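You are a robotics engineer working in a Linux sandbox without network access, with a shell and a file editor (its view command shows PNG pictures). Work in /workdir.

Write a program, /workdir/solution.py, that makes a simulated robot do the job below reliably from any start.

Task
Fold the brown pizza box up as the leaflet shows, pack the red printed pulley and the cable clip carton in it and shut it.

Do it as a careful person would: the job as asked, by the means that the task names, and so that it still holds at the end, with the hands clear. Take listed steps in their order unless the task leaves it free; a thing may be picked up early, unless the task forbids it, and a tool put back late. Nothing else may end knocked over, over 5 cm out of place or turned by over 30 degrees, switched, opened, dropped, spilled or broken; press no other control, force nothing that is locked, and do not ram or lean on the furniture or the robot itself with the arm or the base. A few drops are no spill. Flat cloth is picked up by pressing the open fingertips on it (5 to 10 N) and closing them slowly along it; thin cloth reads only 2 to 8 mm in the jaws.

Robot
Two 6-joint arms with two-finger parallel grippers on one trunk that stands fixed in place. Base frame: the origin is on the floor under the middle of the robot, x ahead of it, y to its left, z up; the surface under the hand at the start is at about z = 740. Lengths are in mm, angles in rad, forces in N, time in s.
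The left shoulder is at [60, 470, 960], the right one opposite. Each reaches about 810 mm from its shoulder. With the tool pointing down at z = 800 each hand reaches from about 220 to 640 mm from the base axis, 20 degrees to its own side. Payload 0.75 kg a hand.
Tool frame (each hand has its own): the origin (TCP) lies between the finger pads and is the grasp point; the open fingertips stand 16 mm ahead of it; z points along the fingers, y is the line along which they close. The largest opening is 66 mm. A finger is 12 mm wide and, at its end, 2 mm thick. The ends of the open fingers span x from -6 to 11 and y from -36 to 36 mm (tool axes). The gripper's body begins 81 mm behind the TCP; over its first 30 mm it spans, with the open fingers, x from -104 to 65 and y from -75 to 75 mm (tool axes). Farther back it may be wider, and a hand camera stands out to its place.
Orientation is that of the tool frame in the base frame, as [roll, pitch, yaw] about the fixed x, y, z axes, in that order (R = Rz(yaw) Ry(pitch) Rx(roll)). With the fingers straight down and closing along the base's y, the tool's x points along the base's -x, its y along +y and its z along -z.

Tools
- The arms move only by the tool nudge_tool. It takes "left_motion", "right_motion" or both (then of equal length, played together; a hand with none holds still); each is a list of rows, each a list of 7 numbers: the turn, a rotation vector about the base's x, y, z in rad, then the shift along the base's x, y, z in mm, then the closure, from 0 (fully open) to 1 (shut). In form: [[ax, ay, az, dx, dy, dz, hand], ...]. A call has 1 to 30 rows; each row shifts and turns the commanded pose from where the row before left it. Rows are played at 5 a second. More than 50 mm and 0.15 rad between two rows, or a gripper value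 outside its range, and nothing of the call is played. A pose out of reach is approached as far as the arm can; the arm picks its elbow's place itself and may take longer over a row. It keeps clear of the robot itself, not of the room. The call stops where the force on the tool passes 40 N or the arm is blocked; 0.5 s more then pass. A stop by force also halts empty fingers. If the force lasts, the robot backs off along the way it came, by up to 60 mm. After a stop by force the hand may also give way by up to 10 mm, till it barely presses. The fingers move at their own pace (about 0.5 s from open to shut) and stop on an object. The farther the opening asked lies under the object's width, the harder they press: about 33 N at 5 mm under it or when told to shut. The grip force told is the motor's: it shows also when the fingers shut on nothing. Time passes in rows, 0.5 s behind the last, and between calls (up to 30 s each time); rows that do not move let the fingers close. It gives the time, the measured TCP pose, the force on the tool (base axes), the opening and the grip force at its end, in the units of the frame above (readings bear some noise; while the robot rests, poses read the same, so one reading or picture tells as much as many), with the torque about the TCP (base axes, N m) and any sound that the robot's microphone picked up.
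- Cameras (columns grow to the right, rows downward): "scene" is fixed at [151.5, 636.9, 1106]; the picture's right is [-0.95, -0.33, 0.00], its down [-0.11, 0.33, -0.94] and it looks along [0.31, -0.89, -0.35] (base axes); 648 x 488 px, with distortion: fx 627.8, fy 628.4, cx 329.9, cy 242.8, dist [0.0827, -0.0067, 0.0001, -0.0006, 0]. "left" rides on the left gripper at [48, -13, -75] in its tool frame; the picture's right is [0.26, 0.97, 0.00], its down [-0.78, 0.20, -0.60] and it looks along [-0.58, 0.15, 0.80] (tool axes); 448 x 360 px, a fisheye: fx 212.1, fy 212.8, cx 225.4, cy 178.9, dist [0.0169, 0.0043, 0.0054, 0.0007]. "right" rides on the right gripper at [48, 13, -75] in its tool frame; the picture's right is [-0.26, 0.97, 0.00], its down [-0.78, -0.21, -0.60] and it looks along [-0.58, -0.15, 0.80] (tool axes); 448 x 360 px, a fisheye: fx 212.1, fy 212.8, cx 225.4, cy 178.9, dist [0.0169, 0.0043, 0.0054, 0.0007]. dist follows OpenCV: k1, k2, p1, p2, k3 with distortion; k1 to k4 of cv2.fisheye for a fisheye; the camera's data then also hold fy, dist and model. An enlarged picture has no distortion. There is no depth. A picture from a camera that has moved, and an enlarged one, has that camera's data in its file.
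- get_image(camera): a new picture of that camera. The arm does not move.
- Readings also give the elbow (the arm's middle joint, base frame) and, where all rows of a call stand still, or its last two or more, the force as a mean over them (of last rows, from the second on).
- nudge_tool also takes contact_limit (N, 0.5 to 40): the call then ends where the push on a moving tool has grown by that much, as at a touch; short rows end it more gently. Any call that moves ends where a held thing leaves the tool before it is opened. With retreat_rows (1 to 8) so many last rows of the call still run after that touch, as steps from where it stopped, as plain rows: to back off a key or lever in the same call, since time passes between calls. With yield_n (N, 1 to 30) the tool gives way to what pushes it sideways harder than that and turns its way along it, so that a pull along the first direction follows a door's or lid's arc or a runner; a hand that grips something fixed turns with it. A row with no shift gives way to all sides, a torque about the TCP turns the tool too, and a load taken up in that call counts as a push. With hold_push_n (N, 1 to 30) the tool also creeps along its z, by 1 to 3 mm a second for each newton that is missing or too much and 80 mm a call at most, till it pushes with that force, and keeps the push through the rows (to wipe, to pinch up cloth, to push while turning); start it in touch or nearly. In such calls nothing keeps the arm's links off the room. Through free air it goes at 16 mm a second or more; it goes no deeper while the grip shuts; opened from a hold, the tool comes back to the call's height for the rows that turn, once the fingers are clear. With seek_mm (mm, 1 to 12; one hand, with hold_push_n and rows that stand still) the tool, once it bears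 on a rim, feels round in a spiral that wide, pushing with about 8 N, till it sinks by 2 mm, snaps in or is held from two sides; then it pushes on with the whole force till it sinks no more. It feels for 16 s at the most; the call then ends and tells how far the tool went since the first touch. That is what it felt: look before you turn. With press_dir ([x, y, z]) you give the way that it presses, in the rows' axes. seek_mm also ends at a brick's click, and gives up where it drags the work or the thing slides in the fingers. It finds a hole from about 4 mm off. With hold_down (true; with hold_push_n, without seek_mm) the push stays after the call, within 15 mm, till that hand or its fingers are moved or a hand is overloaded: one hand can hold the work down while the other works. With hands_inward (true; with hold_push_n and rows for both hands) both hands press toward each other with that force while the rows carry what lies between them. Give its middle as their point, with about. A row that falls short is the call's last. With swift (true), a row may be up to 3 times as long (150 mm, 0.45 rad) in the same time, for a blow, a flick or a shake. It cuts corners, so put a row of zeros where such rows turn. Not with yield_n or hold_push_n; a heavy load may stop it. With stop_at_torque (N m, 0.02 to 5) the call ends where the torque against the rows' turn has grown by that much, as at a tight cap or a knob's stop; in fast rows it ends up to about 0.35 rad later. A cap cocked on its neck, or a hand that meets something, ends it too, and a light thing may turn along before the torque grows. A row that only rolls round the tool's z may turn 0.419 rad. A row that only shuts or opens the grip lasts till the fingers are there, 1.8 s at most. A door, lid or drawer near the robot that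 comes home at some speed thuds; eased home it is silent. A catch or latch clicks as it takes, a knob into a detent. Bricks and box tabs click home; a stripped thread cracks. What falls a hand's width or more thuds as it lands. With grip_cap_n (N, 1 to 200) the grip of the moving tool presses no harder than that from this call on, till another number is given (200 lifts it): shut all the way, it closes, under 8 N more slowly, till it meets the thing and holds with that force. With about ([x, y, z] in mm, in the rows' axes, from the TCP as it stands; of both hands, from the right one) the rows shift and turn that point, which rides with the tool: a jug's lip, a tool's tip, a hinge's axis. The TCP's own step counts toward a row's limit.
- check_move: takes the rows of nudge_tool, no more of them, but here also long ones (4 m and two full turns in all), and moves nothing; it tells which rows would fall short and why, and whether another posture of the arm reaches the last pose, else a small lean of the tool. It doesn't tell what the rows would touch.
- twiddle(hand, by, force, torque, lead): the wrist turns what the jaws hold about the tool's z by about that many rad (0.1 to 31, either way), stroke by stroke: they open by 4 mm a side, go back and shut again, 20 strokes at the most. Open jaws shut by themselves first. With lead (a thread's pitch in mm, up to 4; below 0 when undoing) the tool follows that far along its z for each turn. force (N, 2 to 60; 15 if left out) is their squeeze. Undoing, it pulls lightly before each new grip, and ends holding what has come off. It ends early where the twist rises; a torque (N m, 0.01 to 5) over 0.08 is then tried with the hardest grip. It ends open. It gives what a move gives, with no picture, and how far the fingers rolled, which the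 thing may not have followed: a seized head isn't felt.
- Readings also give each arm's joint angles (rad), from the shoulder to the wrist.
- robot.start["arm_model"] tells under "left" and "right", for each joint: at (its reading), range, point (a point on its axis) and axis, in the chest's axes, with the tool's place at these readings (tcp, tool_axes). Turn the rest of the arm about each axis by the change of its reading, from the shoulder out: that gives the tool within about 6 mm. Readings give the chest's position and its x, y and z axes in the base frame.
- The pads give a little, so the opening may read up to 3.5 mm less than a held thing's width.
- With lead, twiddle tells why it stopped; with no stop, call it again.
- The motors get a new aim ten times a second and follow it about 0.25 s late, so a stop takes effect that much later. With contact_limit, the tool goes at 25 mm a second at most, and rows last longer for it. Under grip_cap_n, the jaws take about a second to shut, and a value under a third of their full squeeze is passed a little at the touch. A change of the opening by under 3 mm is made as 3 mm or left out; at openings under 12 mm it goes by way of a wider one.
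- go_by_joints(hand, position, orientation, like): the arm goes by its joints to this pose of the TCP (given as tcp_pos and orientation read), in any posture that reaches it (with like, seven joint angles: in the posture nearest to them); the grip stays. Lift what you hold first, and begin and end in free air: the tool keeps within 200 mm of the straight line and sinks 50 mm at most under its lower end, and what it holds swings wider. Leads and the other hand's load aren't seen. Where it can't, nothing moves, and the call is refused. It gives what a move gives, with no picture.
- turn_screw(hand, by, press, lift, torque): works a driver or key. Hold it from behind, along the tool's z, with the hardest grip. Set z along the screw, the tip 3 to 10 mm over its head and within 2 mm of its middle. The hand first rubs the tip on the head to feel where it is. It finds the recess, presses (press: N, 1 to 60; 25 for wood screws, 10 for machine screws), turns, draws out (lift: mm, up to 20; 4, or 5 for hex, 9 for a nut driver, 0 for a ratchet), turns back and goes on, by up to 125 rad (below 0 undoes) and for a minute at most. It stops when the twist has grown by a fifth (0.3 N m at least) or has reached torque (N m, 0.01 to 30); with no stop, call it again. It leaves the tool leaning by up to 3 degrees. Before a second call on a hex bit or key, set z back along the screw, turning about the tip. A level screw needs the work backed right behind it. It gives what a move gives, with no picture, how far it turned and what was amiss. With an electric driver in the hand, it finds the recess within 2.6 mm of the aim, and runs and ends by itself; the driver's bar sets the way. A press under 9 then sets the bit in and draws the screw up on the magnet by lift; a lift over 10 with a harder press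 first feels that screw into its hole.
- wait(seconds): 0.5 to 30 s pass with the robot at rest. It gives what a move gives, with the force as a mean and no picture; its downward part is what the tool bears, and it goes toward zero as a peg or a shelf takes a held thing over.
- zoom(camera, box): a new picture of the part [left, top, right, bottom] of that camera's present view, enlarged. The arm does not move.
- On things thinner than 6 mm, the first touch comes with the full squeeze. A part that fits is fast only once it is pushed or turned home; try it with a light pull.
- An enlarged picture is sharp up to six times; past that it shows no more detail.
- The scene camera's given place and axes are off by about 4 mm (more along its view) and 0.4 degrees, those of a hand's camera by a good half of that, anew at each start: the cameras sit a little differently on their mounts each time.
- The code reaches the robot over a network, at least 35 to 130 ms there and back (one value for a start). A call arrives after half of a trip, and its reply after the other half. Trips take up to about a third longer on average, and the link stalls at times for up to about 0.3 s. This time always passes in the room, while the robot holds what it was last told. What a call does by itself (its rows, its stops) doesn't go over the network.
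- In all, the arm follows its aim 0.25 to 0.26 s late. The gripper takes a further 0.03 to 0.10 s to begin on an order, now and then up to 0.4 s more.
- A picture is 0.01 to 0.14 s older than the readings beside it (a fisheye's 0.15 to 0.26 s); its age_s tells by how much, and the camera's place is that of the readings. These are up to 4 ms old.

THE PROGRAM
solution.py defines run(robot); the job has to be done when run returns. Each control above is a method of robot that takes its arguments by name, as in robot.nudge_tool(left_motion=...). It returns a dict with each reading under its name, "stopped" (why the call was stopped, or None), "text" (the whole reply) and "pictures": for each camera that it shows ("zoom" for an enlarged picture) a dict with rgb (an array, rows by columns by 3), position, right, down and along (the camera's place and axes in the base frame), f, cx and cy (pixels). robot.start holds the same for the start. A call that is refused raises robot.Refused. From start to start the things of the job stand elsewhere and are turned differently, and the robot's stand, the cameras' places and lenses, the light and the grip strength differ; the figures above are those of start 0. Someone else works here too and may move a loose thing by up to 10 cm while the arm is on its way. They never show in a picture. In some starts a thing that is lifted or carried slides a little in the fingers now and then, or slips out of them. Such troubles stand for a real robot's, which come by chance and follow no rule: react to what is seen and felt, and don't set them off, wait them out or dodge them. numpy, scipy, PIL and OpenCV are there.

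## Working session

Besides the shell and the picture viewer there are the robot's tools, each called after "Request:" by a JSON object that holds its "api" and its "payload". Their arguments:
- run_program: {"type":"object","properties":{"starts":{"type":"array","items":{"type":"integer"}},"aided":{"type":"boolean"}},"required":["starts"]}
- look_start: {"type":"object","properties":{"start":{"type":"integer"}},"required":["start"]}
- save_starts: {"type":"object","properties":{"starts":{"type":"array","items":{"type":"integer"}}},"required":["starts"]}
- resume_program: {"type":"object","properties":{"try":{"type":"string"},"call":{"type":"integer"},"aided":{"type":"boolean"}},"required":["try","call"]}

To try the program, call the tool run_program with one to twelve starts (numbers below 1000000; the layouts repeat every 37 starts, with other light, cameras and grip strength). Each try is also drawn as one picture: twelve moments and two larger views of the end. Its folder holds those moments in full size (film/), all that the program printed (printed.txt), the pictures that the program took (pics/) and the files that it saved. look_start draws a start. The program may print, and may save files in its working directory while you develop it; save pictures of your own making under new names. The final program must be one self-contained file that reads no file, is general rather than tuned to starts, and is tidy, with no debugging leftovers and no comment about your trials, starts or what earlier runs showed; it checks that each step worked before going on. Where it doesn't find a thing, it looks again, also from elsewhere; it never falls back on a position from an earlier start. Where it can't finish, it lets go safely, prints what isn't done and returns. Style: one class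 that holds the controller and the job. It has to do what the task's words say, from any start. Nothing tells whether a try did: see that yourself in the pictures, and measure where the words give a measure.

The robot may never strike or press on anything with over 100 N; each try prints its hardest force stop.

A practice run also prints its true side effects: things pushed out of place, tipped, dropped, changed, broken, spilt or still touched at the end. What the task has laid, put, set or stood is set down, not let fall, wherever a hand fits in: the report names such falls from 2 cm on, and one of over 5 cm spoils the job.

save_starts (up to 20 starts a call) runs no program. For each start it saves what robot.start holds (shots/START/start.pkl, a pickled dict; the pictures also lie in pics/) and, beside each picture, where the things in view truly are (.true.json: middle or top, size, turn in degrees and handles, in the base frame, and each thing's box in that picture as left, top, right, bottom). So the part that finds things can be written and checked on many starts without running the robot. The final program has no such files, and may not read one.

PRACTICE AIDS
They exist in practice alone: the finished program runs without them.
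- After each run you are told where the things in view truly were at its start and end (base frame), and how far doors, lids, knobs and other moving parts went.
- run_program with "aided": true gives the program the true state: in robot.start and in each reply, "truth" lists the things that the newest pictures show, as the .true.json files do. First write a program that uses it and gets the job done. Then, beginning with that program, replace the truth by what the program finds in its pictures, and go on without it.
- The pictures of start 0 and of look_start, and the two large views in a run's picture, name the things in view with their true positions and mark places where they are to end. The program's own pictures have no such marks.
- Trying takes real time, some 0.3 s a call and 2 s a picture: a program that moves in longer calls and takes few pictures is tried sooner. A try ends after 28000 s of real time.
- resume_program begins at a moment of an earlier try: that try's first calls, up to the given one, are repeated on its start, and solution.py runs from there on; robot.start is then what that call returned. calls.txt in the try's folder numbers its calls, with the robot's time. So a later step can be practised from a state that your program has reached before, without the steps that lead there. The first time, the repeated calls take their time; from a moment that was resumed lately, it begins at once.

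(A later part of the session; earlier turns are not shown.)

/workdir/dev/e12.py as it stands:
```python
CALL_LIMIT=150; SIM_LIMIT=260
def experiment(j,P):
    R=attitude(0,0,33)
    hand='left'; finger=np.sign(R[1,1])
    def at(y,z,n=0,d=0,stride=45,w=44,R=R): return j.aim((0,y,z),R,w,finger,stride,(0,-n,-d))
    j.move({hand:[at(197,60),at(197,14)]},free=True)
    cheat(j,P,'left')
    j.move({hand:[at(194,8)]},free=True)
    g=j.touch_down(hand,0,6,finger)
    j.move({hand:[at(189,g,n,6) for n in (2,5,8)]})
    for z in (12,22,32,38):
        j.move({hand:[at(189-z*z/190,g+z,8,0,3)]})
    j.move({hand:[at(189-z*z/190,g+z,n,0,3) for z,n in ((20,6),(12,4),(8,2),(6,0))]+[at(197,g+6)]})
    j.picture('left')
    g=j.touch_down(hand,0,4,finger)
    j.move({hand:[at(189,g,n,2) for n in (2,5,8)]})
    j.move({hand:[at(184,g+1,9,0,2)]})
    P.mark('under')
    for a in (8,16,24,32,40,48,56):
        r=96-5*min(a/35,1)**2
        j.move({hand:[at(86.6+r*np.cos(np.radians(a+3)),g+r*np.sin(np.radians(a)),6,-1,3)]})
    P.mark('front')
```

```bash
cd /workdir/dev; cat p3_vision.py
```

```text
    # ------------------------------------------------------------------ seeing

    def start_estimate(self):
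        self.state = np.zeros(47)
        hand = [0.006, 0.008, 0.008, 0.025, 0.025, 0.06] + [2.5] * 3 + [0.004] * 3
        self.spread = np.diag(np.array([1, 1, 1] + [0.05] * 14 + hand + hand + [1] * 6, float) ** 2)

    def joint_offsets(self, hand):
        return self.state[OFFSETS[hand]]

    def box_frame(self, state=None):
        x, y, yaw = (self.state if state is None else state)[:3]
        return frame(turn(EZ, yaw), (x, y, TABLE))

    def angle(self, panel):
        return self.state[CREASE[panel]]

    def loosen(self, indices, sigmas):
        """Admit that these numbers of the estimate may have changed."""
        indices = np.arange(len(self.state))[indices]
        self.spread[indices, indices] += np.square(sigmas)

    def expect(self, angles, sigma):
        """Take creases to stand at about these angles from now on."""
        for panel, angle in angles.items():
            index = CREASE[panel]
            self.spread[index], self.spread[:, index] = 0, 0
            self.state[index], self.spread[index, index] = angle, sigma ** 2

    def folded(self, state=None, **angles):
        """For each panel, the transform from the flat blank to its place in the box frame."""
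        state, poses = self.state if state is None else state, {"floor": np.eye(4)}
        for name, index in CREASE.items():
            parent, crease, axis, _ = PANELS[name]
            rotation, point = turn(axis, angles.get(name, state[index])), np.array([*crease, CARD / 2])
            poses[name] = poses[parent] @ frame(rotation, point - rotation @ point)
        return poses

    def picture(self, hand):
        """A picture of a hand's camera, with what the fits need of it."""
        shot = self.robot.get_image(camera=hand)["pictures"][hand]
        return self.prepared(hand, shot)

    def prepared(self, hand, shot):
        rgb = shot["rgb"].astype(np.float32) + 4
        bright = rgb.max(2)
        dark = (cv2.GaussianBlur(bright, (0, 0), 1) < 0.36 * np.percentile(bright, 80)).astype(np.uint8)
        dark = cv2.dilate(cv2.morphologyEx(dark, cv2.MORPH_OPEN, np.ones((5, 5))), np.ones((5, 5)))
        axes = Rotation.from_matrix(np.column_stack([shot["right"], shot["down"], shot["along"]])).as_matrix()
        tool = self.read_pose(hand)
        return SimpleNamespace(
            hand=hand, lens=shot, rgb=rgb, tool=tool, mount=np.linalg.inv(tool) @ frame(axes, shot["position"]),
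            jacobian=self.forward(hand, self.read_joints(hand))[1], width=self.reading[hand + "_gripper_width"],
            brown=cv2.GaussianBlur(np.log(rgb[..., 0] / rgb[..., 2]), (0, 0), 0.8),
            light=cv2.GaussianBlur(np.log(rgb.mean(2)), (0, 0), 0.6), usable=(1 - dark).astype(np.float32))

    def camera(self, view, state=None):
        """The camera's true pose in the base frame."""
        state = self.state if state is None else state
        tool = nudged(view.tool, view.jacobian @ state[OFFSETS[view.hand]] + state[PLAY])
        return tool @ nudged(view.mount, state[MOUNT[view.hand]])

    def box_to_camera(self, view, state=None):
        return np.linalg.inv(self.camera(view, state)) @ self.box_frame(state)

    def in_camera(self, view, names, points, state):
        """Points of the flat blank, each on its named panel, in the camera's axes."""
        to_camera, placed = self.box_to_camera(view, state), np.empty_like(points)
        for name, pose in self.folded(state).items():
            placed[names == name] = carry(to_camera @ pose, points[names == name])
        return placed

    def box_mask(self, view, state=None):
        """Where the box shows in the picture, by the estimate."""
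        to_camera, mask = self.box_to_camera(view, state), np.zeros(view.brown.shape, np.uint8)
        for name, pose in self.folded(state).items():
            corners = np.array(PANELS[name][3], float)
            ring = np.concatenate([np.linspace(a, b, 8, endpoint=False) for a, b in zip(corners, np.roll(corners, -1, 0))])
            for height in (0, CARD):
                pixels = project(view.lens, carry(to_camera @ pose, np.c_[ring, np.full(len(ring), height)]))
                cv2.fillPoly(mask, [np.round(pixels * 8).astype(np.int32)], 1, shift=3)
        return mask.astype(np.float32)

    def silhouette(self, view, state):
        """Points of the box's outline against its background: panel, point of the blank, pixel, normal."""
        names = np.concatenate([[name] * len(edges) for name, edges in EDGES.items()])
        points, tangents, outward = np.concatenate(list(EDGES.values())).transpose(1, 0, 2)

        def pixels_of(places):
            return project(view.lens, self.in_camera(view, names, places, state))

        pixels = pixels_of(points)
        normals = (pixels_of(points + tangents) - pixels)[:, ::-1] * (1, -1)
        long_enough = np.linalg.norm(normals, axis=1) > 0.15
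        normals /= np.linalg.norm(normals, axis=1)[:, None] + 1e-9
        mask = self.box_mask(view, state)
        normals *= np.where(sample(mask, (pixels + 5 * normals)[None])[0]
                            > sample(mask, (pixels - 5 * normals)[None])[0], -1, 1)[:, None]
        outer_face = np.sign(((pixels_of(points + EZ) - pixels) * normals).sum(1))
        points = points + np.outer(outer_face, EZ) * CARD / 2
        pixels = pixels_of(points)
        across = pixels[:, None] + normals[:, None] * np.array([-3, 2, 4])[:, None]
        inside, beside, beyond = sample(mask, across).T
        keep = (inside > 0.5) & (beside < 0.1) & (beyond < 0.1) & long_enough & (sample(view.usable, across).min(1) > 0.99)
        return names[keep], points[keep], pixels[keep], normals[keep]

    def fit(self, view, reaches, measure):
        """Refine the estimate on edges that measure(state, reach) finds; returns the share that fits."""
        self.spread[PLAY], self.spread[:, PLAY], self.state[PLAY] = 0, 0, 0
        self.loosen(PLAY, [0.5] * 3 + [0.003] * 3)
        prior, state, knowledge = self.state, self.state.copy(), np.linalg.inv(self.spread)
        steps = np.r_[[0.05] * 17, [1e-4] * 6 + [0.05] * 3 + [1e-4] * 3 + [1e-4] * 6 + [0.05] * 3 + [1e-4] * 3,
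                      [0.05] * 3 + [1e-4] * 3]
        active = np.r_[:17, OFFSETS[view.hand], MOUNT[view.hand], PLAY]
        for reach in reaches:
            residuals, expected = measure(state, reach)
            misfit = residuals(state)
            if len(misfit) < 12:
                return 0.0
            slopes = np.zeros((len(misfit), len(state)))
            for index in active:
                slopes[:, index] = (residuals(state + np.eye(len(state))[index] * steps[index]) - misfit) / steps[index]
            change = np.zeros(len(state))
            for _ in range(5):
                weights = 1 / (1 + ((misfit + slopes @ change) / (reach / 5)) ** 2) / max(1.0, reach / 4) ** 2
                normal = knowledge + slopes.T @ (slopes * weights[:, None])
                change = -np.linalg.solve(normal, slopes.T @ (weights * misfit) + knowledge @ (state - prior))
            state = state + change
        share = np.sum(np.abs(residuals(state)) < 1.2) / expected
        if share > 0.45:
            self.state, self.spread = state, np.linalg.inv(normal)
        return share

    def fit_box(self, view, reach=12):
        def measure(state, reach):
            names, points, pixels, normals = self.silhouette(view, state)
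            if not len(names):
                return lambda _: np.zeros(0), 1
            offsets, clear = strongest_step(view.brown, view.usable, pixels, normals, reach, 0.09, 1.0)
            edges = pixels + normals * offsets[:, None]
            return (lambda trial: ((project(view.lens, self.in_camera(view, names, points, trial)) - edges)
                                   * normals).sum(1)[clear]), len(names)

        self.loosen(OFFSETS[view.hand], [0.001, 0.0015, 0.0015, 0.004, 0.004, 0.006])
        return self.fit(view, [r for r in (28, 20, 12, 8, 5, 3) if r <= reach], measure)

    def fit_fingers(self, view):
        """Find the camera's place on its mount from the outline of the open fingers."""
        back, lines = np.arange(2, 34, 2.0), []
        for sign in (-1, 1):
            half, middle = view.width / 2, (4, sign * (view.width / 2 + 4), -4)
            for x, y, z in ((9 + 0.21 * back, half + 1.2 + 0.46 * back, 16 - back),
                            (-1 - 0.385 * back, half + 0.083 * back, 16 - back),
                            (np.arange(1.0, 8), np.full(7, half), np.full(7, 16))):
                line = np.c_[x, sign * y, z]
                lines.append(np.stack([line, line + (line[1] - line[0]), np.tile(middle, (len(line), 1))]))
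        lines = np.concatenate(lines, 1)

        def pixels_of(points, state):
            return project(view.lens, carry(np.linalg.inv(nudged(view.mount, state[MOUNT[view.hand]])), points))

        def measure(state, reach):
            pixels, ahead, inside = pixels_of(lines, state)
            normals = (ahead - pixels)[:, ::-1] * (1, -1)
            normals *= (np.sign(((pixels - inside) * normals).sum(1)) / np.linalg.norm(normals, axis=1))[:, None]
            level = cv2.GaussianBlur(view.rgb.mean(2), (0, 0), 0.6) / np.percentile(view.rgb.mean(2), 80)
            offsets, clear = strongest_step(-level, np.ones_like(level), pixels, normals, reach, 0.15)
            edges = pixels + normals * offsets[:, None]
            return (lambda trial: ((pixels_of(lines[0], trial) - edges) * normals).sum(1)[clear]), len(pixels)

        return self.fit(view, (12, 8, 5, 3), measure)

    def from_above(self, view, image, height, low, high, cell):
        """An image laid out on a level plane: rows run along the base's x, columns along its y."""
        x, y = np.meshgrid(np.arange(low[0], high[0], cell), np.arange(low[1], high[1], cell), indexing="ij")
        plane = np.stack([x, y, np.full(x.shape, TABLE + height)], -1)
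        return sample(image, project(view.lens, carry(np.linalg.inv(self.camera(view)), plane)))

    def find_blank(self, view):
        """Search the table for the flat blank, then fit it; returns the share of its outline that fits."""
        low, high, cell, half = np.array([-250, -750]), np.array([1000, 850]), 5, 76
        brown = self.from_above(view, view.brown, CARD, low, high, cell)
        seen = self.from_above(view, view.usable, CARD, low, high, cell) > 0.99
        table, card = np.percentile(brown[90:180, 90:220][seen[90:180, 90:220]], [20, 85])
        evidence = ((np.clip((brown - table) / (card - table), 0, 1) - 0.5) * seen * (brown < 2 * card - table))
        best = -np.inf
        for yaw in range(-180, 180, 4):
            shape = np.zeros((2 * half + 1, 2 * half + 1), np.uint8)
            for panel in PANELS.values():
                corners = np.array(panel[3]) @ turn(EZ, yaw)[:2, :2].T / cell + half
                cv2.fillPoly(shape, [np.round(corners[:, ::-1]).astype(np.int32)], 1)
            template = 2.0 * shape - cv2.dilate(shape, np.ones((11, 11)))
            scores = cv2.matchTemplate(evidence.astype(np.float32), template.astype(np.float32), cv2.TM_CCORR)
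            if scores.max() > best:
                best = scores.max()
                self.state[:3] = [*(low + (np.array(np.unravel_index(scores.argmax(), scores.shape)) + half) * cell), yaw]
        self.loosen(slice(0, 3), [40, 40, 10])
        return self.fit_box(view, 20)
```

```bash
cd /workdir/dev; cat p4_job.py harness.py e11.py mk.py; cat ../lk
```

```text
    # ------------------------------------------------------------------ folding

    def hold(self, hand, point, rotation):
        """Press the card onto the table with a shut hand."""
        self.move({hand: [self.aim((*point, z), rotation) for z in (75, 14)]}, free=True)
        self.touch_down(hand, CARD, 16)
        self.bearing = -16 * EZ
        for force in (HOLD + 6, HOLD):
            self.bearing = self.bearing + self.box_frame()[:3, :3].T @ self.force(hand) - force * EZ
            self.move({hand: [self.shifted(hand, push=self.bearing)] * 4})

    def let_go(self, hand):
        self.move({hand: [self.shifted(hand), self.shifted(hand, (0, 0, 75))]})

    def leaning(self, hand, places, yaw=-90, least=10):
        """An attitude in the base frame that leans toward the shoulder as far as it takes to reach these places."""
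        ways = self.arms[hand].points[0][:2] - np.array(places)[:, :2]
        way = ways[np.linalg.norm(ways, axis=1).argmax()]
        lean = max(least, np.degrees(np.arcsin(np.clip((np.linalg.norm(way) - 550) / 216, 0, 0.62))))
        way = unit(way) if lean > least else unit(way * (0, 1))
        return turn(np.cross(EZ, (*way, 0)), lean) @ attitude(yaw)

    def drag(self, target, spots):
        """Slide the box to x, y and yaw under both hands, which bear on these spots of it."""
        world, start = frame(position=TABLE * EZ), self.state[:3].copy()
        distance = np.linalg.norm((target - start) * (1, 1, 3))
        stages = [self.box_frame(place) for place in np.linspace(start, target, int(distance / 12) + 2)]
        paths = {hand: np.array([carry(stage, (*spot, 0)) - TABLE * EZ for stage in stages]) for hand, spot in spots.items()}
        rotations = {hand: self.leaning(hand, path, least=15) for hand, path in paths.items()}
        self.move({hand: [self.aim(path[0] + z * EZ, rotations[hand], base=world) for z in (90, 16)]
                   for hand, path in paths.items()}, free=True)
        tracks = {}
        for hand, path in paths.items():
            self.touch_down(hand, CARD, 7)
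            offset = self.arms[hand].goal[:3, 3] - self.aim(path[0], rotations[hand], base=world).pose[:3, 3]
            pull = 2.5 * (path[-1] - path[0]) / max(np.linalg.norm(path[-1] - path[0]), 10)
            tracks[hand] = [self.aim(point + offset, rotations[hand], push=pull - 7 * EZ, base=world) for point in path[1:]]
            tracks[hand] += [self.aim(path[-1] + offset + z * EZ, rotations[hand], push=-down * EZ, base=world)
                             for z, down in ((0, 5), (0, 5), (6, 0), (40, 0))]
        self.move(tracks)
        self.state[:3] = target
        self.loosen(slice(0, 3), [8, 8, 3])

    def hook(self, panel, hand, level, rotation):
        """The geometry of catching a panel's free edge with one open finger."""
        _, crease, axis, outline = PANELS[panel]
        out = np.cross(EZ, axis)
        root = np.array([*crease, 0]) * np.abs(out) + level * np.abs(axis)
        finger = np.sign(rotation[:, 1] @ out)

        def at(reach, z, inward=0.0, down=0.0, stride=45.0, width=SPAN):
            return self.aim(root + reach * out + z * EZ, rotation, width, finger, stride, -inward * out - down * EZ)

        def brace(force):
            return self.shifted(OTHER[hand], push=force * out + self.bearing)

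        return at, brace, (np.array(outline) @ out[:2]).max() - root @ out, finger

    def crack(self, panel, hand, level, rotation):
        """Shove a flat panel's edge and raise it till its crease gives, so that it stays a little off the table."""
        at, brace, length, finger = self.hook(panel, hand, level, rotation)
        self.move({hand: [at(length + 8, 75), at(length + 8, 14)]}, free=True)
        self.loosen(slice(0, 3), [2, 2, 0.7])
        self.fit_box(self.picture(hand))
        self.move({hand: [at(length + 5, 8)]}, free=True)
        ground = self.touch_down(hand, 0, 9, finger)
        shares = (0.2, 0.4, 0.7, 1)
        self.move({hand: [at(length, ground, SHOVE * share, 9) for share in shares],
                   OTHER[hand]: [brace(0.7 * SHOVE * (share - 0.2)) for share in shares]})
        start, goal, height = self.tip(hand, finger), 0.0, 0.0
        for _ in range(8):
            goal += np.clip(0.6 * (0.56 * length - height), 2.5, 13)
            self.move({hand: [at(np.sqrt(length ** 2 - height ** 2) - 2, ground + goal, SHOVE, 0, 2.5)]})
            height = self.tip(hand, finger)[2] - start[2]
            if height > 0.52 * length:
                break
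        peak = np.arcsin(min(height / length, 0.9))
        easing = ((0.1, 0.9), (0.18, 0.7), (0.26, 0.5), (0.34, 0.3), (0.42, 0.1))
        self.move({hand: [at(length * np.cos(peak - back), ground + length * np.sin(peak - back), share * SHOVE)
                          for back, share in easing] + [at(length + 7, ground + length * np.sin(peak - 0.42))],
                   OTHER[hand]: [brace(0.56 * SHOVE * share) for _, share in easing] + [brace(0)]})
        self.expect({panel: np.degrees(peak) - 25}, 4)

    def bend(self, panel, hand, level, rotation, peak):
        """Reach under a panel's raised edge with one open finger and bend it over to the peak angle."""
        at, brace, length, finger = self.hook(panel, hand, level, rotation)
        first = np.radians(self.angle(panel))
        edge, ground = length * np.cos(first), max(length * np.sin(first) - 10, 0)
        self.move({hand: [at(edge + 7, max(ground, 8))]}, free=True)
        ground = self.touch_down(hand, 0, 4, finger) if ground < 4 else ground
        reserve = length * np.sin(first) - ground
        self.move({hand: [at(edge, ground, force, 2) for force in (3, 6)]})
        angles = np.linspace(first, np.radians(70), 14)
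        forces = np.interp(angles - first, np.radians([0, 15, 35, 55]), [8, 13, 11, 6])
        self.move({hand: [at(length * np.cos(a) - 1, length * np.sin(a) - reserve, force) for a, force in zip(angles, forces)],
                   OTHER[hand]: [brace(0.5 * force) for force in forces]})
        radius = length - 10
        angles = np.radians(np.linspace(75, peak, 8))
        self.move({hand: [at(radius * np.cos(a) + 1.3 * np.sin(a), 1.3 + radius * np.sin(a) - 1.3 * np.cos(a),
                             5 * np.sin(a), -5 * np.cos(a), width=30) for a in angles],
                   OTHER[hand]: [brace(0)]})
        self.move({hand: [at(0, length, width=30), at(10, length + 30, width=30)]})
        self.expect({panel: 0.6 * peak - 8}, 8)

    def behind(self, panel, point, angle, rotation, depth=0.0, force=0.0, **others):
        """A waypoint at which the shut fingers, reaching this deep behind a panel, hold it at an angle."""
        pose = self.folded(**{panel: angle}, **others)[panel]
        normal = pose[:3, 2]
        corners = [(x, y, -back) for back in (0, depth) for x in (-5 - 0.385 * back, 5 + 0.21 * back)
                   for y in (-1.2 - 0.46 * back, 1.2 + 0.46 * back)]
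        return self.aim(carry(pose, (*point, -(corners @ rotation.T @ normal).max())), rotation, push=force * normal)

    def sweep_ear(self, ear, hand, rotation, peak):
        """Push a standing ear inward about its crease."""
        point = np.sign(PANELS[ear][3][0]) * (111, 126)
        start = self.behind(ear, point, self.angle(ear) - 18, rotation, 15)
        self.move({hand: [raised(start, 50), start]}, free=True)
        angles = np.linspace(self.angle(ear) - 10, peak, 14)
        self.move({hand: [self.behind(ear, point, angle, rotation, 15, 1) for angle in angles]})
        self.move({hand: [self.behind(ear, point, peak - 30, rotation, 15), self.shifted(hand, 50 * EZ)]})

import pickle, time, base64, traceback, zlib
np.set_printoptions(precision=1,suppress=True,linewidth=200)
SHORT={'right side':'nS','left side':'fS','right front ear':'nFE','left front ear':'fFE','right back ear':'nBE','left back ear':'fBE','front wall':'FW','wall top':'WT','inner wall':'IW','back wall':'BW','lid':'LID','right lid wing':'nW','left lid wing':'fW','lid flap':'FL'}
class Watchdog(BaseException): pass
class Proxy:
    def __init__(s,robot,calls,limit,simlimit):
        s._r=robot; s.start=robot.start; s.Refused=robot.Refused; s.n=calls; s.n0=calls; s.limit=limit; s.simlimit=simlimit; s.t0=robot.start.get('t',0); s.t=s.t0
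        s.out=open('log.txt','w'); s.truth={}; s.pics=[]; s.note(robot.start); s.job=None; s.states={}; s.raw=[]
    def note(s,r):
        s.fresh=set()
        for t in r.get('truth') or []: s.truth[t['name']]=t; s.fresh.add(t['name'])
    def tr(s):
        b=s.truth.get('brown pizza box')
        if not b: return ''
        return 'box[%d %d %d] %.0f%s '%(*b['centre'],(b['yaw'])%360-180,' t%s'%b['tilt'] if b.get('tilt') else '')+' '.join('%s=%.1f'%(v,s.truth['brown pizza box '+k]['now']) for k,v in SHORT.items() if 'brown pizza box '+k in s.fresh and abs(s.truth['brown pizza box '+k]['now'])>0.45)
    def log(s,*a):
        print(*a,file=s.out); s.out.flush()
    def __getattr__(s,name):
        def call(**kw):
            s.n+=1
            if s.n-s.n0>s.limit or s.t-s.t0>s.simlimit: raise Watchdog('limit')
            j=s.job
            r=getattr(s._r,name)(**kw); s.note(r); s.t=r.get('t',s.t)
            if name in('get_image','zoom') and j is not None:
                s.pics.append(dict(n=s.n,cam=kw['camera'],pic=list(r['pictures'].values())[0],truth=r.get('truth'),state=s.dump()))
                s.log('#%d pic %s'%(s.n,kw['camera']),s.tr())
            elif 't' in r and j is not None:
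                old=j.reading; j.reading=r
                s.raw.append((s.n,{k:v for k,v in r.items() if k!='pictures'},{h:a.command.copy() for h,a in j.arms.items()}))
                ex=[l for l in r['text'].split('\n') if not l.startswith(('t:','left_','right_','chest','left joints','right joints','stops so far'))]
                s.log('#%d %.0fs'%(s.n,s.t),*['%s tip%s lag%s F%s w%.0f'%(h[0].upper(),j.tip(h),j.lag(h),j.box_frame()[:3,:3].T@j.force(h),r[h+'_gripper_width']) for h in HANDS if h+'_motion' in kw or name=='wait'],s.tr(),*[('!! '+e[:200]) for e in ex])
                j.reading=old
            return r
        return call
    def dump(s):
        d={k:v for k,v in vars(s.job).items() if k!='robot' and not callable(v)}
        d['reading']={k:v for k,v in d['reading'].items() if k not in('pictures','truth')}
        return zlib.compress(pickle.dumps(d))
    def mark(s,name):
        s.states[name]=(s.n,s.dump()); s.log('== mark',name,'call',s.n); pickle.dump(s.states,open('states.pkl','wb'))
def run(robot):
    P=Proxy(robot,RESUME[0] if RESUME else 0,CALL_LIMIT,SIM_LIMIT)
    if RESUME:
        j=Job.__new__(Job); vars(j).update(pickle.loads(zlib.decompress(base64.b64decode(RESUME[1])))); j.robot=P
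    else: j=Job(P)
    P.job=j
    try: experiment(j,P)
    except BaseException as e:
        P.log(traceback.format_exc()[-900:]); print('EXC',repr(e)[:200])
    pickle.dump(P.pics,open('pics.pkl','wb')); pickle.dump(P.raw,open('raw.pkl','wb'))
import os,re
START=int(re.search(r'start(\d+)',os.getcwd()).group(1)) if re.search(r'start(\d+)',os.getcwd()) else 0
def look(j,P,h,reach=12):
    v=j.picture(h); sh=j.fit_box(v,reach)
    P.log('  fit',h,round(sh,2),j.state[:3],' '.join('%s=%.0f'%(k,j.angle(k)) for k in CREASE if abs(j.angle(k))>1),'dq',(j.joint_offsets(h)*1000).round())
    return sh
def ang(P,n): return P.truth['brown pizza box '+{v:k for k,v in SHORT.items()}[n]]['now']

NAMES={'nS':'near wall','fS':'far wall','nFE':'near front ear','fFE':'far front ear','nBE':'near back ear','fBE':'far back ear','FW':'front','WT':'rim','IW':'inner','BW':'back','LID':'lid','nW':'near wing','fW':'far wing','FL':'flap'}
def opening(j,P):
    for h in HANDS: j.fit_fingers(j.prepared(h,j.reading['pictures'][h]))
    W=frame(position=(0,0,TABLE))
    j.move({'left':[j.aim((380,170,230),attitude(-90,0,5),66,base=W)],'right':[j.aim((380,-150,230),attitude(0,0,-15),66,base=W)]},free=True)
    j.find_blank(j.picture('left')); look(j,P,'right',28)
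def cheat(j,P,h,sig=(3,3,1)):
    v=j.picture(h)
    j.expect({n:ang(P,k) for k,n in NAMES.items() if 'brown pizza box '+{v:k for k,v in SHORT.items()}[k] in P.truth},1.5); j.loosen(slice(0,3),sig)
    sh=j.fit_box(v,12); P.log('  fit',h,round(sh,2),j.state[:3])

def align(j,P,target):
    for k in range(3):
        err=j.state[:3]-target
        if np.abs(err/(8,12,4)).max()<1: break
        spots={}
        for h,Y in (('left',100),('right',-130)):
            x=carry(j.box_frame(),(0,Y,0))[0]; spots[h]=(np.clip(350-x,-55,55),Y)
        j.drag(np.array(target,float),spots)
        j.move({'left':[j.aim((0,90,140),attitude(-90,0,10),66)],'right':[j.aim((0,-130,140),attitude(-90,0,-20),66)]},free=True)
        look(j,P,'left',28); look(j,P,'right')
CALL_LIMIT=150; SIM_LIMIT=260
def experiment(j,P):
    opening(j,P)
    align(j,P,(388,55,-5))
    P.mark('aligned')
    B=attitude(-90,0,-37)
    for name,sg,R in (('far wall',1,attitude(-82,8,28)),('near wall',-1,attitude(-98,-8,15))):
        j.hold('right',(-15*sg,46),B)
        j.crack(name,'left',52,R)
        cheat(j,P,'left')
        j.bend(name,'left',52,R,138)
        if sg>0: j.let_go('right')
    j.move({'left':[j.aim((0,70,130),attitude(-90,0,15),66)]},free=True)
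    cheat(j,P,'left')
    P.mark('walls')
    for ear in ('near front ear','far front ear'):
        j.sweep_ear(ear,'left',attitude(-90,0,22),145)
    j.let_go('right')
    j.move({'left':[j.aim((0,70,130),attitude(-90,0,15),66)],'right':[j.aim((0,-120,110),attitude(-90,0,-25),66)]},free=True)
    cheat(j,P,'left')
    P.mark('ears')
    j.hold('left',(0,10),attitude(-90,0,30))
    cheat(j,P,'right')
    for ear in ('near back ear','far back ear'):
        j.sweep_ear(ear,'right',attitude(-90,0,-25),145)
    j.let_go('left')
    j.move({'left':[j.aim((0,130,130),attitude(0,0,15),66)],'right':[j.aim((0,-40,110),attitude(-90,0,-30),66)]},free=True)
    cheat(j,P,'left'); cheat(j,P,'right')
    P.mark('ears4')
#!/usr/bin/env python3
# usage: mk.py experiment.py [run_folder mark]
import sys,pickle,base64,os
d='/workdir/dev/'
parts=['p1_head.py','p2_motion.py','p3_vision.py' if os.path.exists(d+'p3_vision.py') else 'p3_stub.py']+(['p4_job.py'] if os.path.exists(d+'p4_job.py') else [])
src=''.join(open(d+p).read() for p in parts)
res=None
if len(sys.argv)>2:
    import glob
    f=glob.glob('/workdir/runs/'+sys.argv[2]+'*/states.pkl')[0]
    n,b=pickle.load(open(f,'rb'))[sys.argv[3]]; res=(n,base64.b64encode(b).decode()); print('resume',f.split('/')[-2],'call',n)
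src+='\nRESUME=%r\nCALL_LIMIT=400\nSIM_LIMIT=700\n'%(res,)+open(d+'harness.py').read()+open(d+sys.argv[1]).read()
compile(src,'s','exec'); open('/workdir/solution.py','w').write(src)
#!/bin/bash
# key lines of all logs of a run: lk run [pattern]
for f in /workdir/runs/${1}*; do echo ${f##*/}; sed 's/\. / /g; s/  */ /g; s/\[ /[/g; s/ \]/]/g; s/\.0\([],]\)/\1/g' $f/log.txt | grep -E "${2:-pic|!!|mark|Error|Trouble}" | cut -c1-${W:-170}; done; date +%T
```

```bash
cd /workdir/dev; ./mk.py e12.py 030_start10 held; ls ../runs | tail -5
```

```text
resume 030_start10 call 109
028_start9
029_start10
029_start9
030_start10
031_start10
```

View /workdir/start0/pics/000_scene.png

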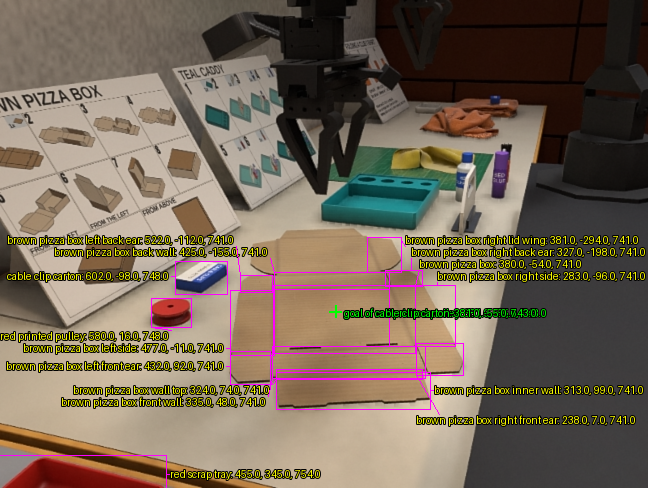

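Request:
{"api": "resume_program", "payload": {"try": "030_start10", "call": 109, "aided": true}}

```text
start 10: the program ran to its end; ended at 180 s after 23 calls; force stops 0; side effects: order box is still touched; picture: runs/032_start10/film.png
truly, at the start (base frame, mm): brown pizza box middle [323.0, -103.0, 741.0], turned 148.0 degrees; red printed pulley middle [548.0, 37.0, 748.0], turned 163.0 degrees; brown pizza box inside top [322.0, -105.0, 743.0], turned 148.0 degrees; cable clip carton middle [538.0, -215.0, 748.0], turned -80.0 degrees; brown pizza box right front ear middle [292.0, 48.0, 741.0], turned to -0.0 degrees (shut 90.0, open 0.0); brown pizza box inner wall middle [411.0, 38.0, 741.0], turned to -0.0 degrees (shut 90.0, open 0.0); brown pizza box wall top middle [396.0, 15.0, 741.0], turned to -0.0 degrees (shut 90.0, open 0.0); brown pizza box front wall middle [381.0, -9.0, 741.0], turned to -0.0 degrees (shut 90.0, open 0.0); brown pizza box left back ear middle [354.0, -253.0, 741.0], turned to 0.0 degrees (shut 90.0, open 0.0); brown pizza box left side middle [413.0, -159.0, 741.0], turned to -0.0 degrees (shut 90.0, open 0.0); brown pizza box back wall middle [264.0, -198.0, 741.0], turned to -0.0 degrees (shut 90.0, open 0.0); brown pizza box right side middle [233.0, -47.0, 741.0], turned to 0.0 degrees (shut 90.0, open 0.0); brown pizza box left front ear middle [472.0, -64.0, 741.0], turned to -0.0 degrees (shut 90.0, open 0.0); brown pizza box left lid wing middle [288.0, -341.0, 741.0], turned to 0.0 degrees (shut 90.0, open 0.0); brown pizza box lid middle [208.0, -288.0, 741.0], turned to -0.0 degrees (shut 90.0, open 0.0); red scrap tray middle [455.0, 295.0, 754.0], turned -90.0 degrees
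truly, at the end (base frame, mm): brown pizza box middle [391.0, 0.0, 741.0], turned 170.0 degrees; red printed pulley middle [548.0, 37.0, 748.0], turned 163.0 degrees; brown pizza box inside top [391.0, -2.0, 743.0], turned 170.0 degrees; cable clip carton middle [538.0, -215.0, 748.0], turned -80.0 degrees; brown pizza box right front ear middle [339.0, 102.0, 777.0], turned to 72.8 degrees (shut 90.0, open 0.0); brown pizza box right side middle [299.0, 16.0, 763.0], turned to 60.5 degrees (shut 90.0, open 0.0); brown pizza box left side middle [483.0, -16.0, 763.0], turned to 61.7 degrees (shut 90.0, open 0.0); brown pizza box front wall middle [410.0, 110.0, 742.0], turned to 0.1 degrees (shut 90.0, open 0.0); brown pizza box left front ear middle [475.0, 79.0, 776.0], turned to 72.6 degrees (shut 90.0, open 0.0); brown pizza box wall top middle [415.0, 137.0, 742.0], turned to 0.2 degrees (shut 90.0, open 0.0); brown pizza box back wall middle [372.0, -110.0, 741.0], turned to 0.1 degrees (shut 90.0, open 0.0); brown pizza box right back ear middle [306.0, -76.0, 776.0], turned to 76.1 degrees (shut 90.0, open 0.0); brown pizza box left back ear middle [444.0, -102.0, 775.0], turned to 73.1 degrees (shut 90.0, open 0.0); brown pizza box inner wall middle [420.0, 164.0, 742.0], turned to 0.3 degrees (shut 90.0, open 0.0); brown pizza box lid middle [353.0, -214.0, 742.0], turned to -0.1 degrees (shut 90.0, open 0.0); red scrap tray middle [455.0, 295.0, 754.0], turned -90.0 degrees
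truly, parts that move: brown pizza box right front ear turns from 90 (shut) to 0 (open) degrees: -0 at the start, -0 to 73.5 on the way, 72.8 at the end; brown pizza box inner wall turns from 90 (shut) to 0 (open) degrees: -0 at the start, -0 to 6.2 on the way, 0.3 at the end; brown pizza box wall top turns from 90 (shut) to 0 (open) degrees: -0 at the start, -0.2 to 6.7 on the way, 0.2 at the end; brown pizza box front wall turns from 90 (shut) to 0 (open) degrees: -0 at the start, -0 to 4.5 on the way, 0.1 at the end; brown pizza box left back ear turns from 90 (shut) to 0 (open) degrees: 0 at the start, 0 to 73.9 on the way, 73.1 at the end; brown pizza box left side turns from 90 (shut) to 0 (open) degrees: -0 at the start, -0 to 61.7 on the way, 61.7 at the end; brown pizza box back wall turns from 90 (shut) to 0 (open) degrees: -0 at the start, -0 to 0.1 on the way, 0.1 at the end; brown pizza box right side turns from 90 (shut) to 0 (open) degrees: 0 at the start, 0 to 60.5 on the way, 60.5 at the end
```

```bash
cd /workdir; W=230 ./lk 032 . | cut -c1-230; echo; W=230 ./lk 030 . | tail -32 | cut -c1-200
```

```text
032_start10
#110 150s L tip[-1.4 180.6 28.5] lag[-1.5 2.1 2.5] F[0.4 -0 2] w44 box[391 0 741] -10 nS=60.4 fS=61.7 nFE=72.9 fFE=72.6 nBE=76.2 fBE=73.1
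#111 pic left box[391 0 741] -10 nS=60.4 fS=61.7 nFE=72.9 fFE=72.6 nBE=76.2 fBE=73.1
 fit left 1.0 [397.5 -1.8 -9.3]
#112 151s L tip[0.5 175.5 19.9] lag[0.5 0 -0.2] F[-3.6 0.8 3] w44 box[391 0 741] -10 nS=60.4 fS=61.7 nFE=72.9 fFE=72.6 nBE=76.2 fBE=73.1
#113 152s L tip[1 176.4 14.1] lag[1 1 2.] F[-7.4 4.4 13.5] w44 box[391 0 741] -10 nS=60.4 fS=61.7 nFE=72.9 fFE=72.6 nBE=76.1 fBE=73.1
#114 154s L tip[1.2 176.4 14.1] lag[0.1 0 -0] F[-5.9 2.8 10.3] w44 box[391 0 741] -10 nS=60.4 fS=61.7 nFE=72.9 fFE=72.6 nBE=76.1 fBE=73.1
#115 155s L tip[1.6 175.4 14.1] lag[1.6 4.9 -0.1] F[-7.9 14.8 19.1] w44 box[391 0 741] -10 nS=60.4 fS=61.7 nFE=72.9 fFE=72.6 nBE=76.1 fBE=73.1
#116 156s L tip[0.4 170 23] lag[0.4 0.2 -3.2] F[2.4 8.9 -3.2] w46 box[391 0 741] -10 nS=60.4 fS=61.7 nFE=72.9 fFE=72.6 nBE=76.1 fBE=73.1 FW=2.6 WT=2.6 IW=2.3
#117 158s L tip[0.2 168.4 33.5] lag[0.2 0.4 -2.7] F[1.2 9.3 -2.1] w45 box[391 0 741] -10 nS=60.4 fS=61.7 nFE=72.9 fFE=72.6 nBE=76.1 fBE=73.1 FW=4.5 WT=6.7 IW=6.2
#118 159s L tip[-14.3 138 46.6] lag[-13.7 -27.2 0.3] F[-0.4 -0.6 -3.2] w44 box[391 0 741] -10 nS=60.4 fS=61.7 nFE=72.9 fFE=72.6 nBE=76.1 fBE=73.1
#119 160s L tip[-13.2 137.7 52.8] lag[-12.7 -25.2 0.4] F[1.5 0 -4.1] w44 box[391 0 741] -10 nS=60.4 fS=61.7 nFE=72.9 fFE=72.6 nBE=76.1 fBE=73.1
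#120 164s L tip[-1.8 177.4 17.5] lag[-1.8 -1.1 -2.7] F[3.9 -1.1 -2.1] w44 box[391 0 741] -10 nS=60.4 fS=61.7 nFE=72.9 fFE=72.6 nBE=76.1 fBE=73.1
#121 pic left box[391 0 741] -10 nS=60.4 fS=61.7 nFE=72.9 fFE=72.6 nBE=76.1 fBE=73.1
#122 165s L tip[-2.3 177.6 13.9] lag[-2.2 -0.9 1.8] F[-9.3 6 18.2] w43 box[391 0 741] -10 nS=60.4 fS=61.7 nFE=72.9 fFE=72.6 nBE=76.1 fBE=73.1
#123 166s L tip[-2.3 177.5 14] lag[0 -0.1 0.1] F[-2.5 0.8 5] w44 box[391 0 741] -10 nS=60.4 fS=61.7 nFE=72.9 fFE=72.6 nBE=76.1 fBE=73.1
#124 167s L tip[1 170.9 14.1] lag[0.9 0.4 0.1] F[-7.5 12.6 9.1] w45 box[391 0 741] -10 nS=60.4 fS=61.7 nFE=72.9 fFE=72.6 nBE=76.1 fBE=73.1
#125 169s L tip[1.2 170.5 14.2] lag[1.2 5 -0.8] F[-7.9 15.4 8.8] w45 box[391 0 741] -10 nS=60.4 fS=61.7 nFE=72.9 fFE=72.6 nBE=76.1 fBE=73.1
== mark under call 125
#126 170s L tip[1.3 170 21.7] lag[1.3 7.9 -5.7] F[-0.4 11.2 -2.2] w46 box[391 0 741] -10 nS=60.4 fS=61.7 nFE=72.9 fFE=72.6 nBE=76.1 fBE=73.1 FW=2.0 WT=2.3 IW=2.1
#127 172s L tip[-11 137.3 39.8] lag[-10.6 -20.7 -0.6] F[1 -0.3 -3.3] w44 box[391 0 741] -10 nS=60.4 fS=61.7 nFE=72.9 fFE=72.6 nBE=76.1 fBE=73.1
#128 173s L tip[-10.1 133 52.3] lag[-9.8 -18.6 0] F[0.2 -0.5 -3] w44 box[391 0 741] -10 nS=60.5 fS=61.7 nFE=72.9 fFE=72.6 nBE=76.1 fBE=73.1
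#129 175s L tip[-10.3 123.9 61.6] lag[-10 -19.4 -1.2] F[0.4 -0.4 -2.5] w44 box[391 0 741] -10 nS=60.5 fS=61.7 nFE=72.9 fFE=72.6 nBE=76.1 fBE=73.1
#130 177s L tip[-10.4 114.9 72.1] lag[-10.1 -19.8 -0.6] F[0.3 0.5 -3.7] w44 box[391 0 741] -10 nS=60.5 fS=61.7 nFE=72.9 fFE=72.6 nBE=76.1 fBE=73.1
#131 178s L tip[-11 106.1 81.3] lag[-10.7 -19.3 -0.6] F[0.4 -1.2 -3.5] w44 box[391 0 741] -10 nS=60.5 fS=61.7 nFE=72.8 fFE=72.6 nBE=76.1 fBE=73.1
#132 180s L tip[-11.9 95.6 88.7] lag[-11.6 -19.4 -1] F[1 0.3 -2.9] w44 box[391 0 741] -10 nS=60.5 fS=61.7 nFE=72.8 fFE=72.6 nBE=76.1 fBE=73.1
== mark front call 132
07:03:30

#103 pic right box[389 -2 741] -10 nS=60.4 fS=61.7 nFE=72.9 fFE=72.6 nBE=76.2 fBE=73.1
 fit right 0.96 [397.3 -4 -9.1]
#104 pic left box[389 -2 741] -10 nS=60.4 fS=61.7 nFE=72.9 fFE=72.6 nBE=76.2 fBE=73.1
 fit left 0.9 [396.6 -5.2 -9]
#105 144s R tip[-0.8 6.6 10.9] lag[-0.8 -3.3 -3] F[-3 -3.7 2.8] w0 box[389 -2 741] -10 nS=60.4 fS=61.7 nFE=72.9 fFE=72.6 nBE=76.2 fBE=73.1
#106 145s R tip[2.1 10.9 7.7] lag[1.9 0.9 2.5] F[-3.5 -7.4 10.1] w0 box[391 0 741] -10 nS=60.4 fS=61.7 nFE=72.9 fFE=72.6 nBE=76.2 fBE=73.1
#107 146s R tip[2.3 11.1 7.6] lag[0.2 0.3 -0.1] F[-5.3 -9 21.3] w0 box[391 0 741] -10 nS=60.4 fS=61.7 nFE=72.9 fFE=72.6 nBE=76.2 fBE=73.1
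#108 147s R tip[2.6 10.7 7.5] lag[0.5 -0.2 -0.2] F[-0.8 -2.5 33.6] w0 box[391 0 741] -10 nS=60.4 fS=61.7 nFE=72.9 fFE=72.6 nBE=76.2 fBE=73.1
#109 149s R tip[2.4 10.8 7.5] lag[0.4 -0 -0.1] F[-1.1 -2.2 27.9] w0 box[391 0 741] -10 nS=60.4 fS=61.7 nFE=72.9 fFE=72.6 nBE=76.2 fBE=73.1
== mark held call 109
#110 150s L tip[-1.2 180.7 23.6] lag[-1.2 2.2 2.1] F[-0.1 -0 2] w40 box[391 0 741] -10 nS=60.4 fS=61.7 nFE=72.9 fFE=72.6 nBE=76.2 fBE=73.1
#111 pic left box[391 0 741] -10 nS=60.4 fS=61.7 nFE=72.9 fFE=72.6 nBE=76.2 fBE=73.1
 fit left 0.77 [397 -1.6 -9.1]
#112 151s L tip[-3.3 177.7 13.2] lag[-3.3 2.2 -2.4] F[-2.9 0.8 1.7] w40 box[391 0 741] -10 nS=60.4 fS=61.7 nFE=72.9 fFE=72.6 nBE=76.2 fBE=73.1
#113 152s L tip[-1.1 176.8 9] lag[-1 1.4 1.4] F[-10.3 6.2 16.7] w40 box[391 0 741] -10 nS=60.4 fS=61.7 nFE=72.9 fFE=72.6 nBE=76.2 fBE=73.1
#114 154s L tip[-0.9 176.7 8.9] lag[0.2 -0.1 -0.1] F[-11.4 5.8 13.9] w40 box[391 0 741] -10 nS=60.4 fS=61.7 nFE=72.9 fFE=72.6 nBE=76.1 fBE=73.1
#115 155s L tip[0.5 169.9 9] lag[0.5 -0.5 -0] F[-10.8 17.5 17] w42 box[391 0 741] -10 nS=60.4 fS=61.7 nFE=72.9 fFE=72.6 nBE=76.1 fBE=73.1
#116 156s L tip[0.3 169.5 14.5] lag[0.4 -0.6 -3.4] F[-0.2 14.2 -3.5] w42 box[391 0 741] -10 nS=60.4 fS=61.7 nFE=72.9 fFE=72.6 nBE=76.1 fBE=73.1 FW=2.8 WT=0.5
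#117 157s L tip[0.3 168 24.2] lag[0.3 -0.6 -2.5] F[-1.8 14.6 -1.6] w42 box[391 0 741] -10 nS=60.4 fS=61.7 nFE=72.9 fFE=72.6 nBE=76.1 fBE=73.1 FW=2.2 WT=6.6 IW=6.4
#118 159s L tip[0.2 159.2 41] lag[0.2 -6.1 4.1] F[-4.7 14 2.8] w42 box[391 0 741] -10 nS=60.4 fS=61.7 nFE=72.9 fFE=72.6 nBE=76.1 fBE=73.1 WT=16.2 IW=23.9
#119 160s L tip[-1 139.4 56.1] lag[-1.1 -21.3 9.6] F[3.7 3.7 1.4] w40 box[391 0 741] -10 nS=60.4 fS=61.7 nFE=72.9 fFE=72.6 nBE=76.1 fBE=73.1 WT=16.0 IW=55.1
#120 162s L tip[-18.1 113.7 61.4] lag[-17.7 -41.4 6] F[-0 0.3 -2.4] w40 box[391 0 741] -10 nS=60.4 fS=61.7 nFE=72.9 fFE=72.6 nBE=76.1 fBE=73.1 FW=0.6 WT=1.8 IW=25.7
#121 163s L tip[-18 109.4 66.3] lag[-17.6 -38.8 3.1] F[-0.7 -0.4 -4.8] w40 box[391 0 741] -10 nS=60.4 fS=61.7 nFE=72.9 fFE=72.6 nBE=76.1 fBE=73.1 FW=0.6 WT=1.8 IW=25.7
#122 164s L tip[-18 102.8 74.6] lag[-17.6 -39.1 3.5] F[1 -0.3 -2.3] w40 box[391 0 741] -10 nS=60.4 fS=61.7 nFE=72.9 fFE=72.6 nBE=76.1 fBE=73.1 FW=0.6 WT=1.8 IW=25.7
#123 166s L tip[-18.4 96.9 81.8] lag[-18 -38.1 3.2] F[0.3 0.4 -3.4] w40 box[391 0 741] -10 nS=60.4 fS=61.7 nFE=72.9 fFE=72.6 nBE=76.1 fBE=73.1 FW=0.6 WT=1.8 IW=25.7
#124 167s L tip[-19.5 88.1 88.3] lag[-19.1 -39.3 3.2] F[0.5 -0.3 -2.9] w40 box[391 0 741] -10 nS=60.4 fS=61.7 nFE=72.9 fFE=72.6 nBE=76.1 fBE=73.1 FW=0.6 WT=1.8 IW=25.7
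#125 168s L tip[4.7 167.3 76.2] lag[4.6 -0.2 1.2] F[5.8 -2.1 -2.1] w40 box[391 0 741] -10 nS=60.4 fS=61.7 nFE=72.9 fFE=72.6 nBE=76.1 fBE=73.1 FW=0.6 WT=1.8 IW=25.7
#126 169s L tip[5.1 147.6 149.8] lag[5 -2.5 -0.1] F[0.2 0 -2.9] w66 box[391 0 741] -10 nS=60.4 fS=61.7 nFE=72.9 fFE=72.6 nBE=76.1 fBE=73.1 FW=0.6 WT=1.8 IW=25.7
#127 pic left box[391 0 741] -10 nS=60.4 fS=61.7 nFE=72.9 fFE=72.6 nBE=76.1 fBE=73.1 FW=0.6 WT=1.8 IW=25.7
 fit left 0.9 [397.2 -1.9 -9.4]
== mark front call 127
07:03:30
```

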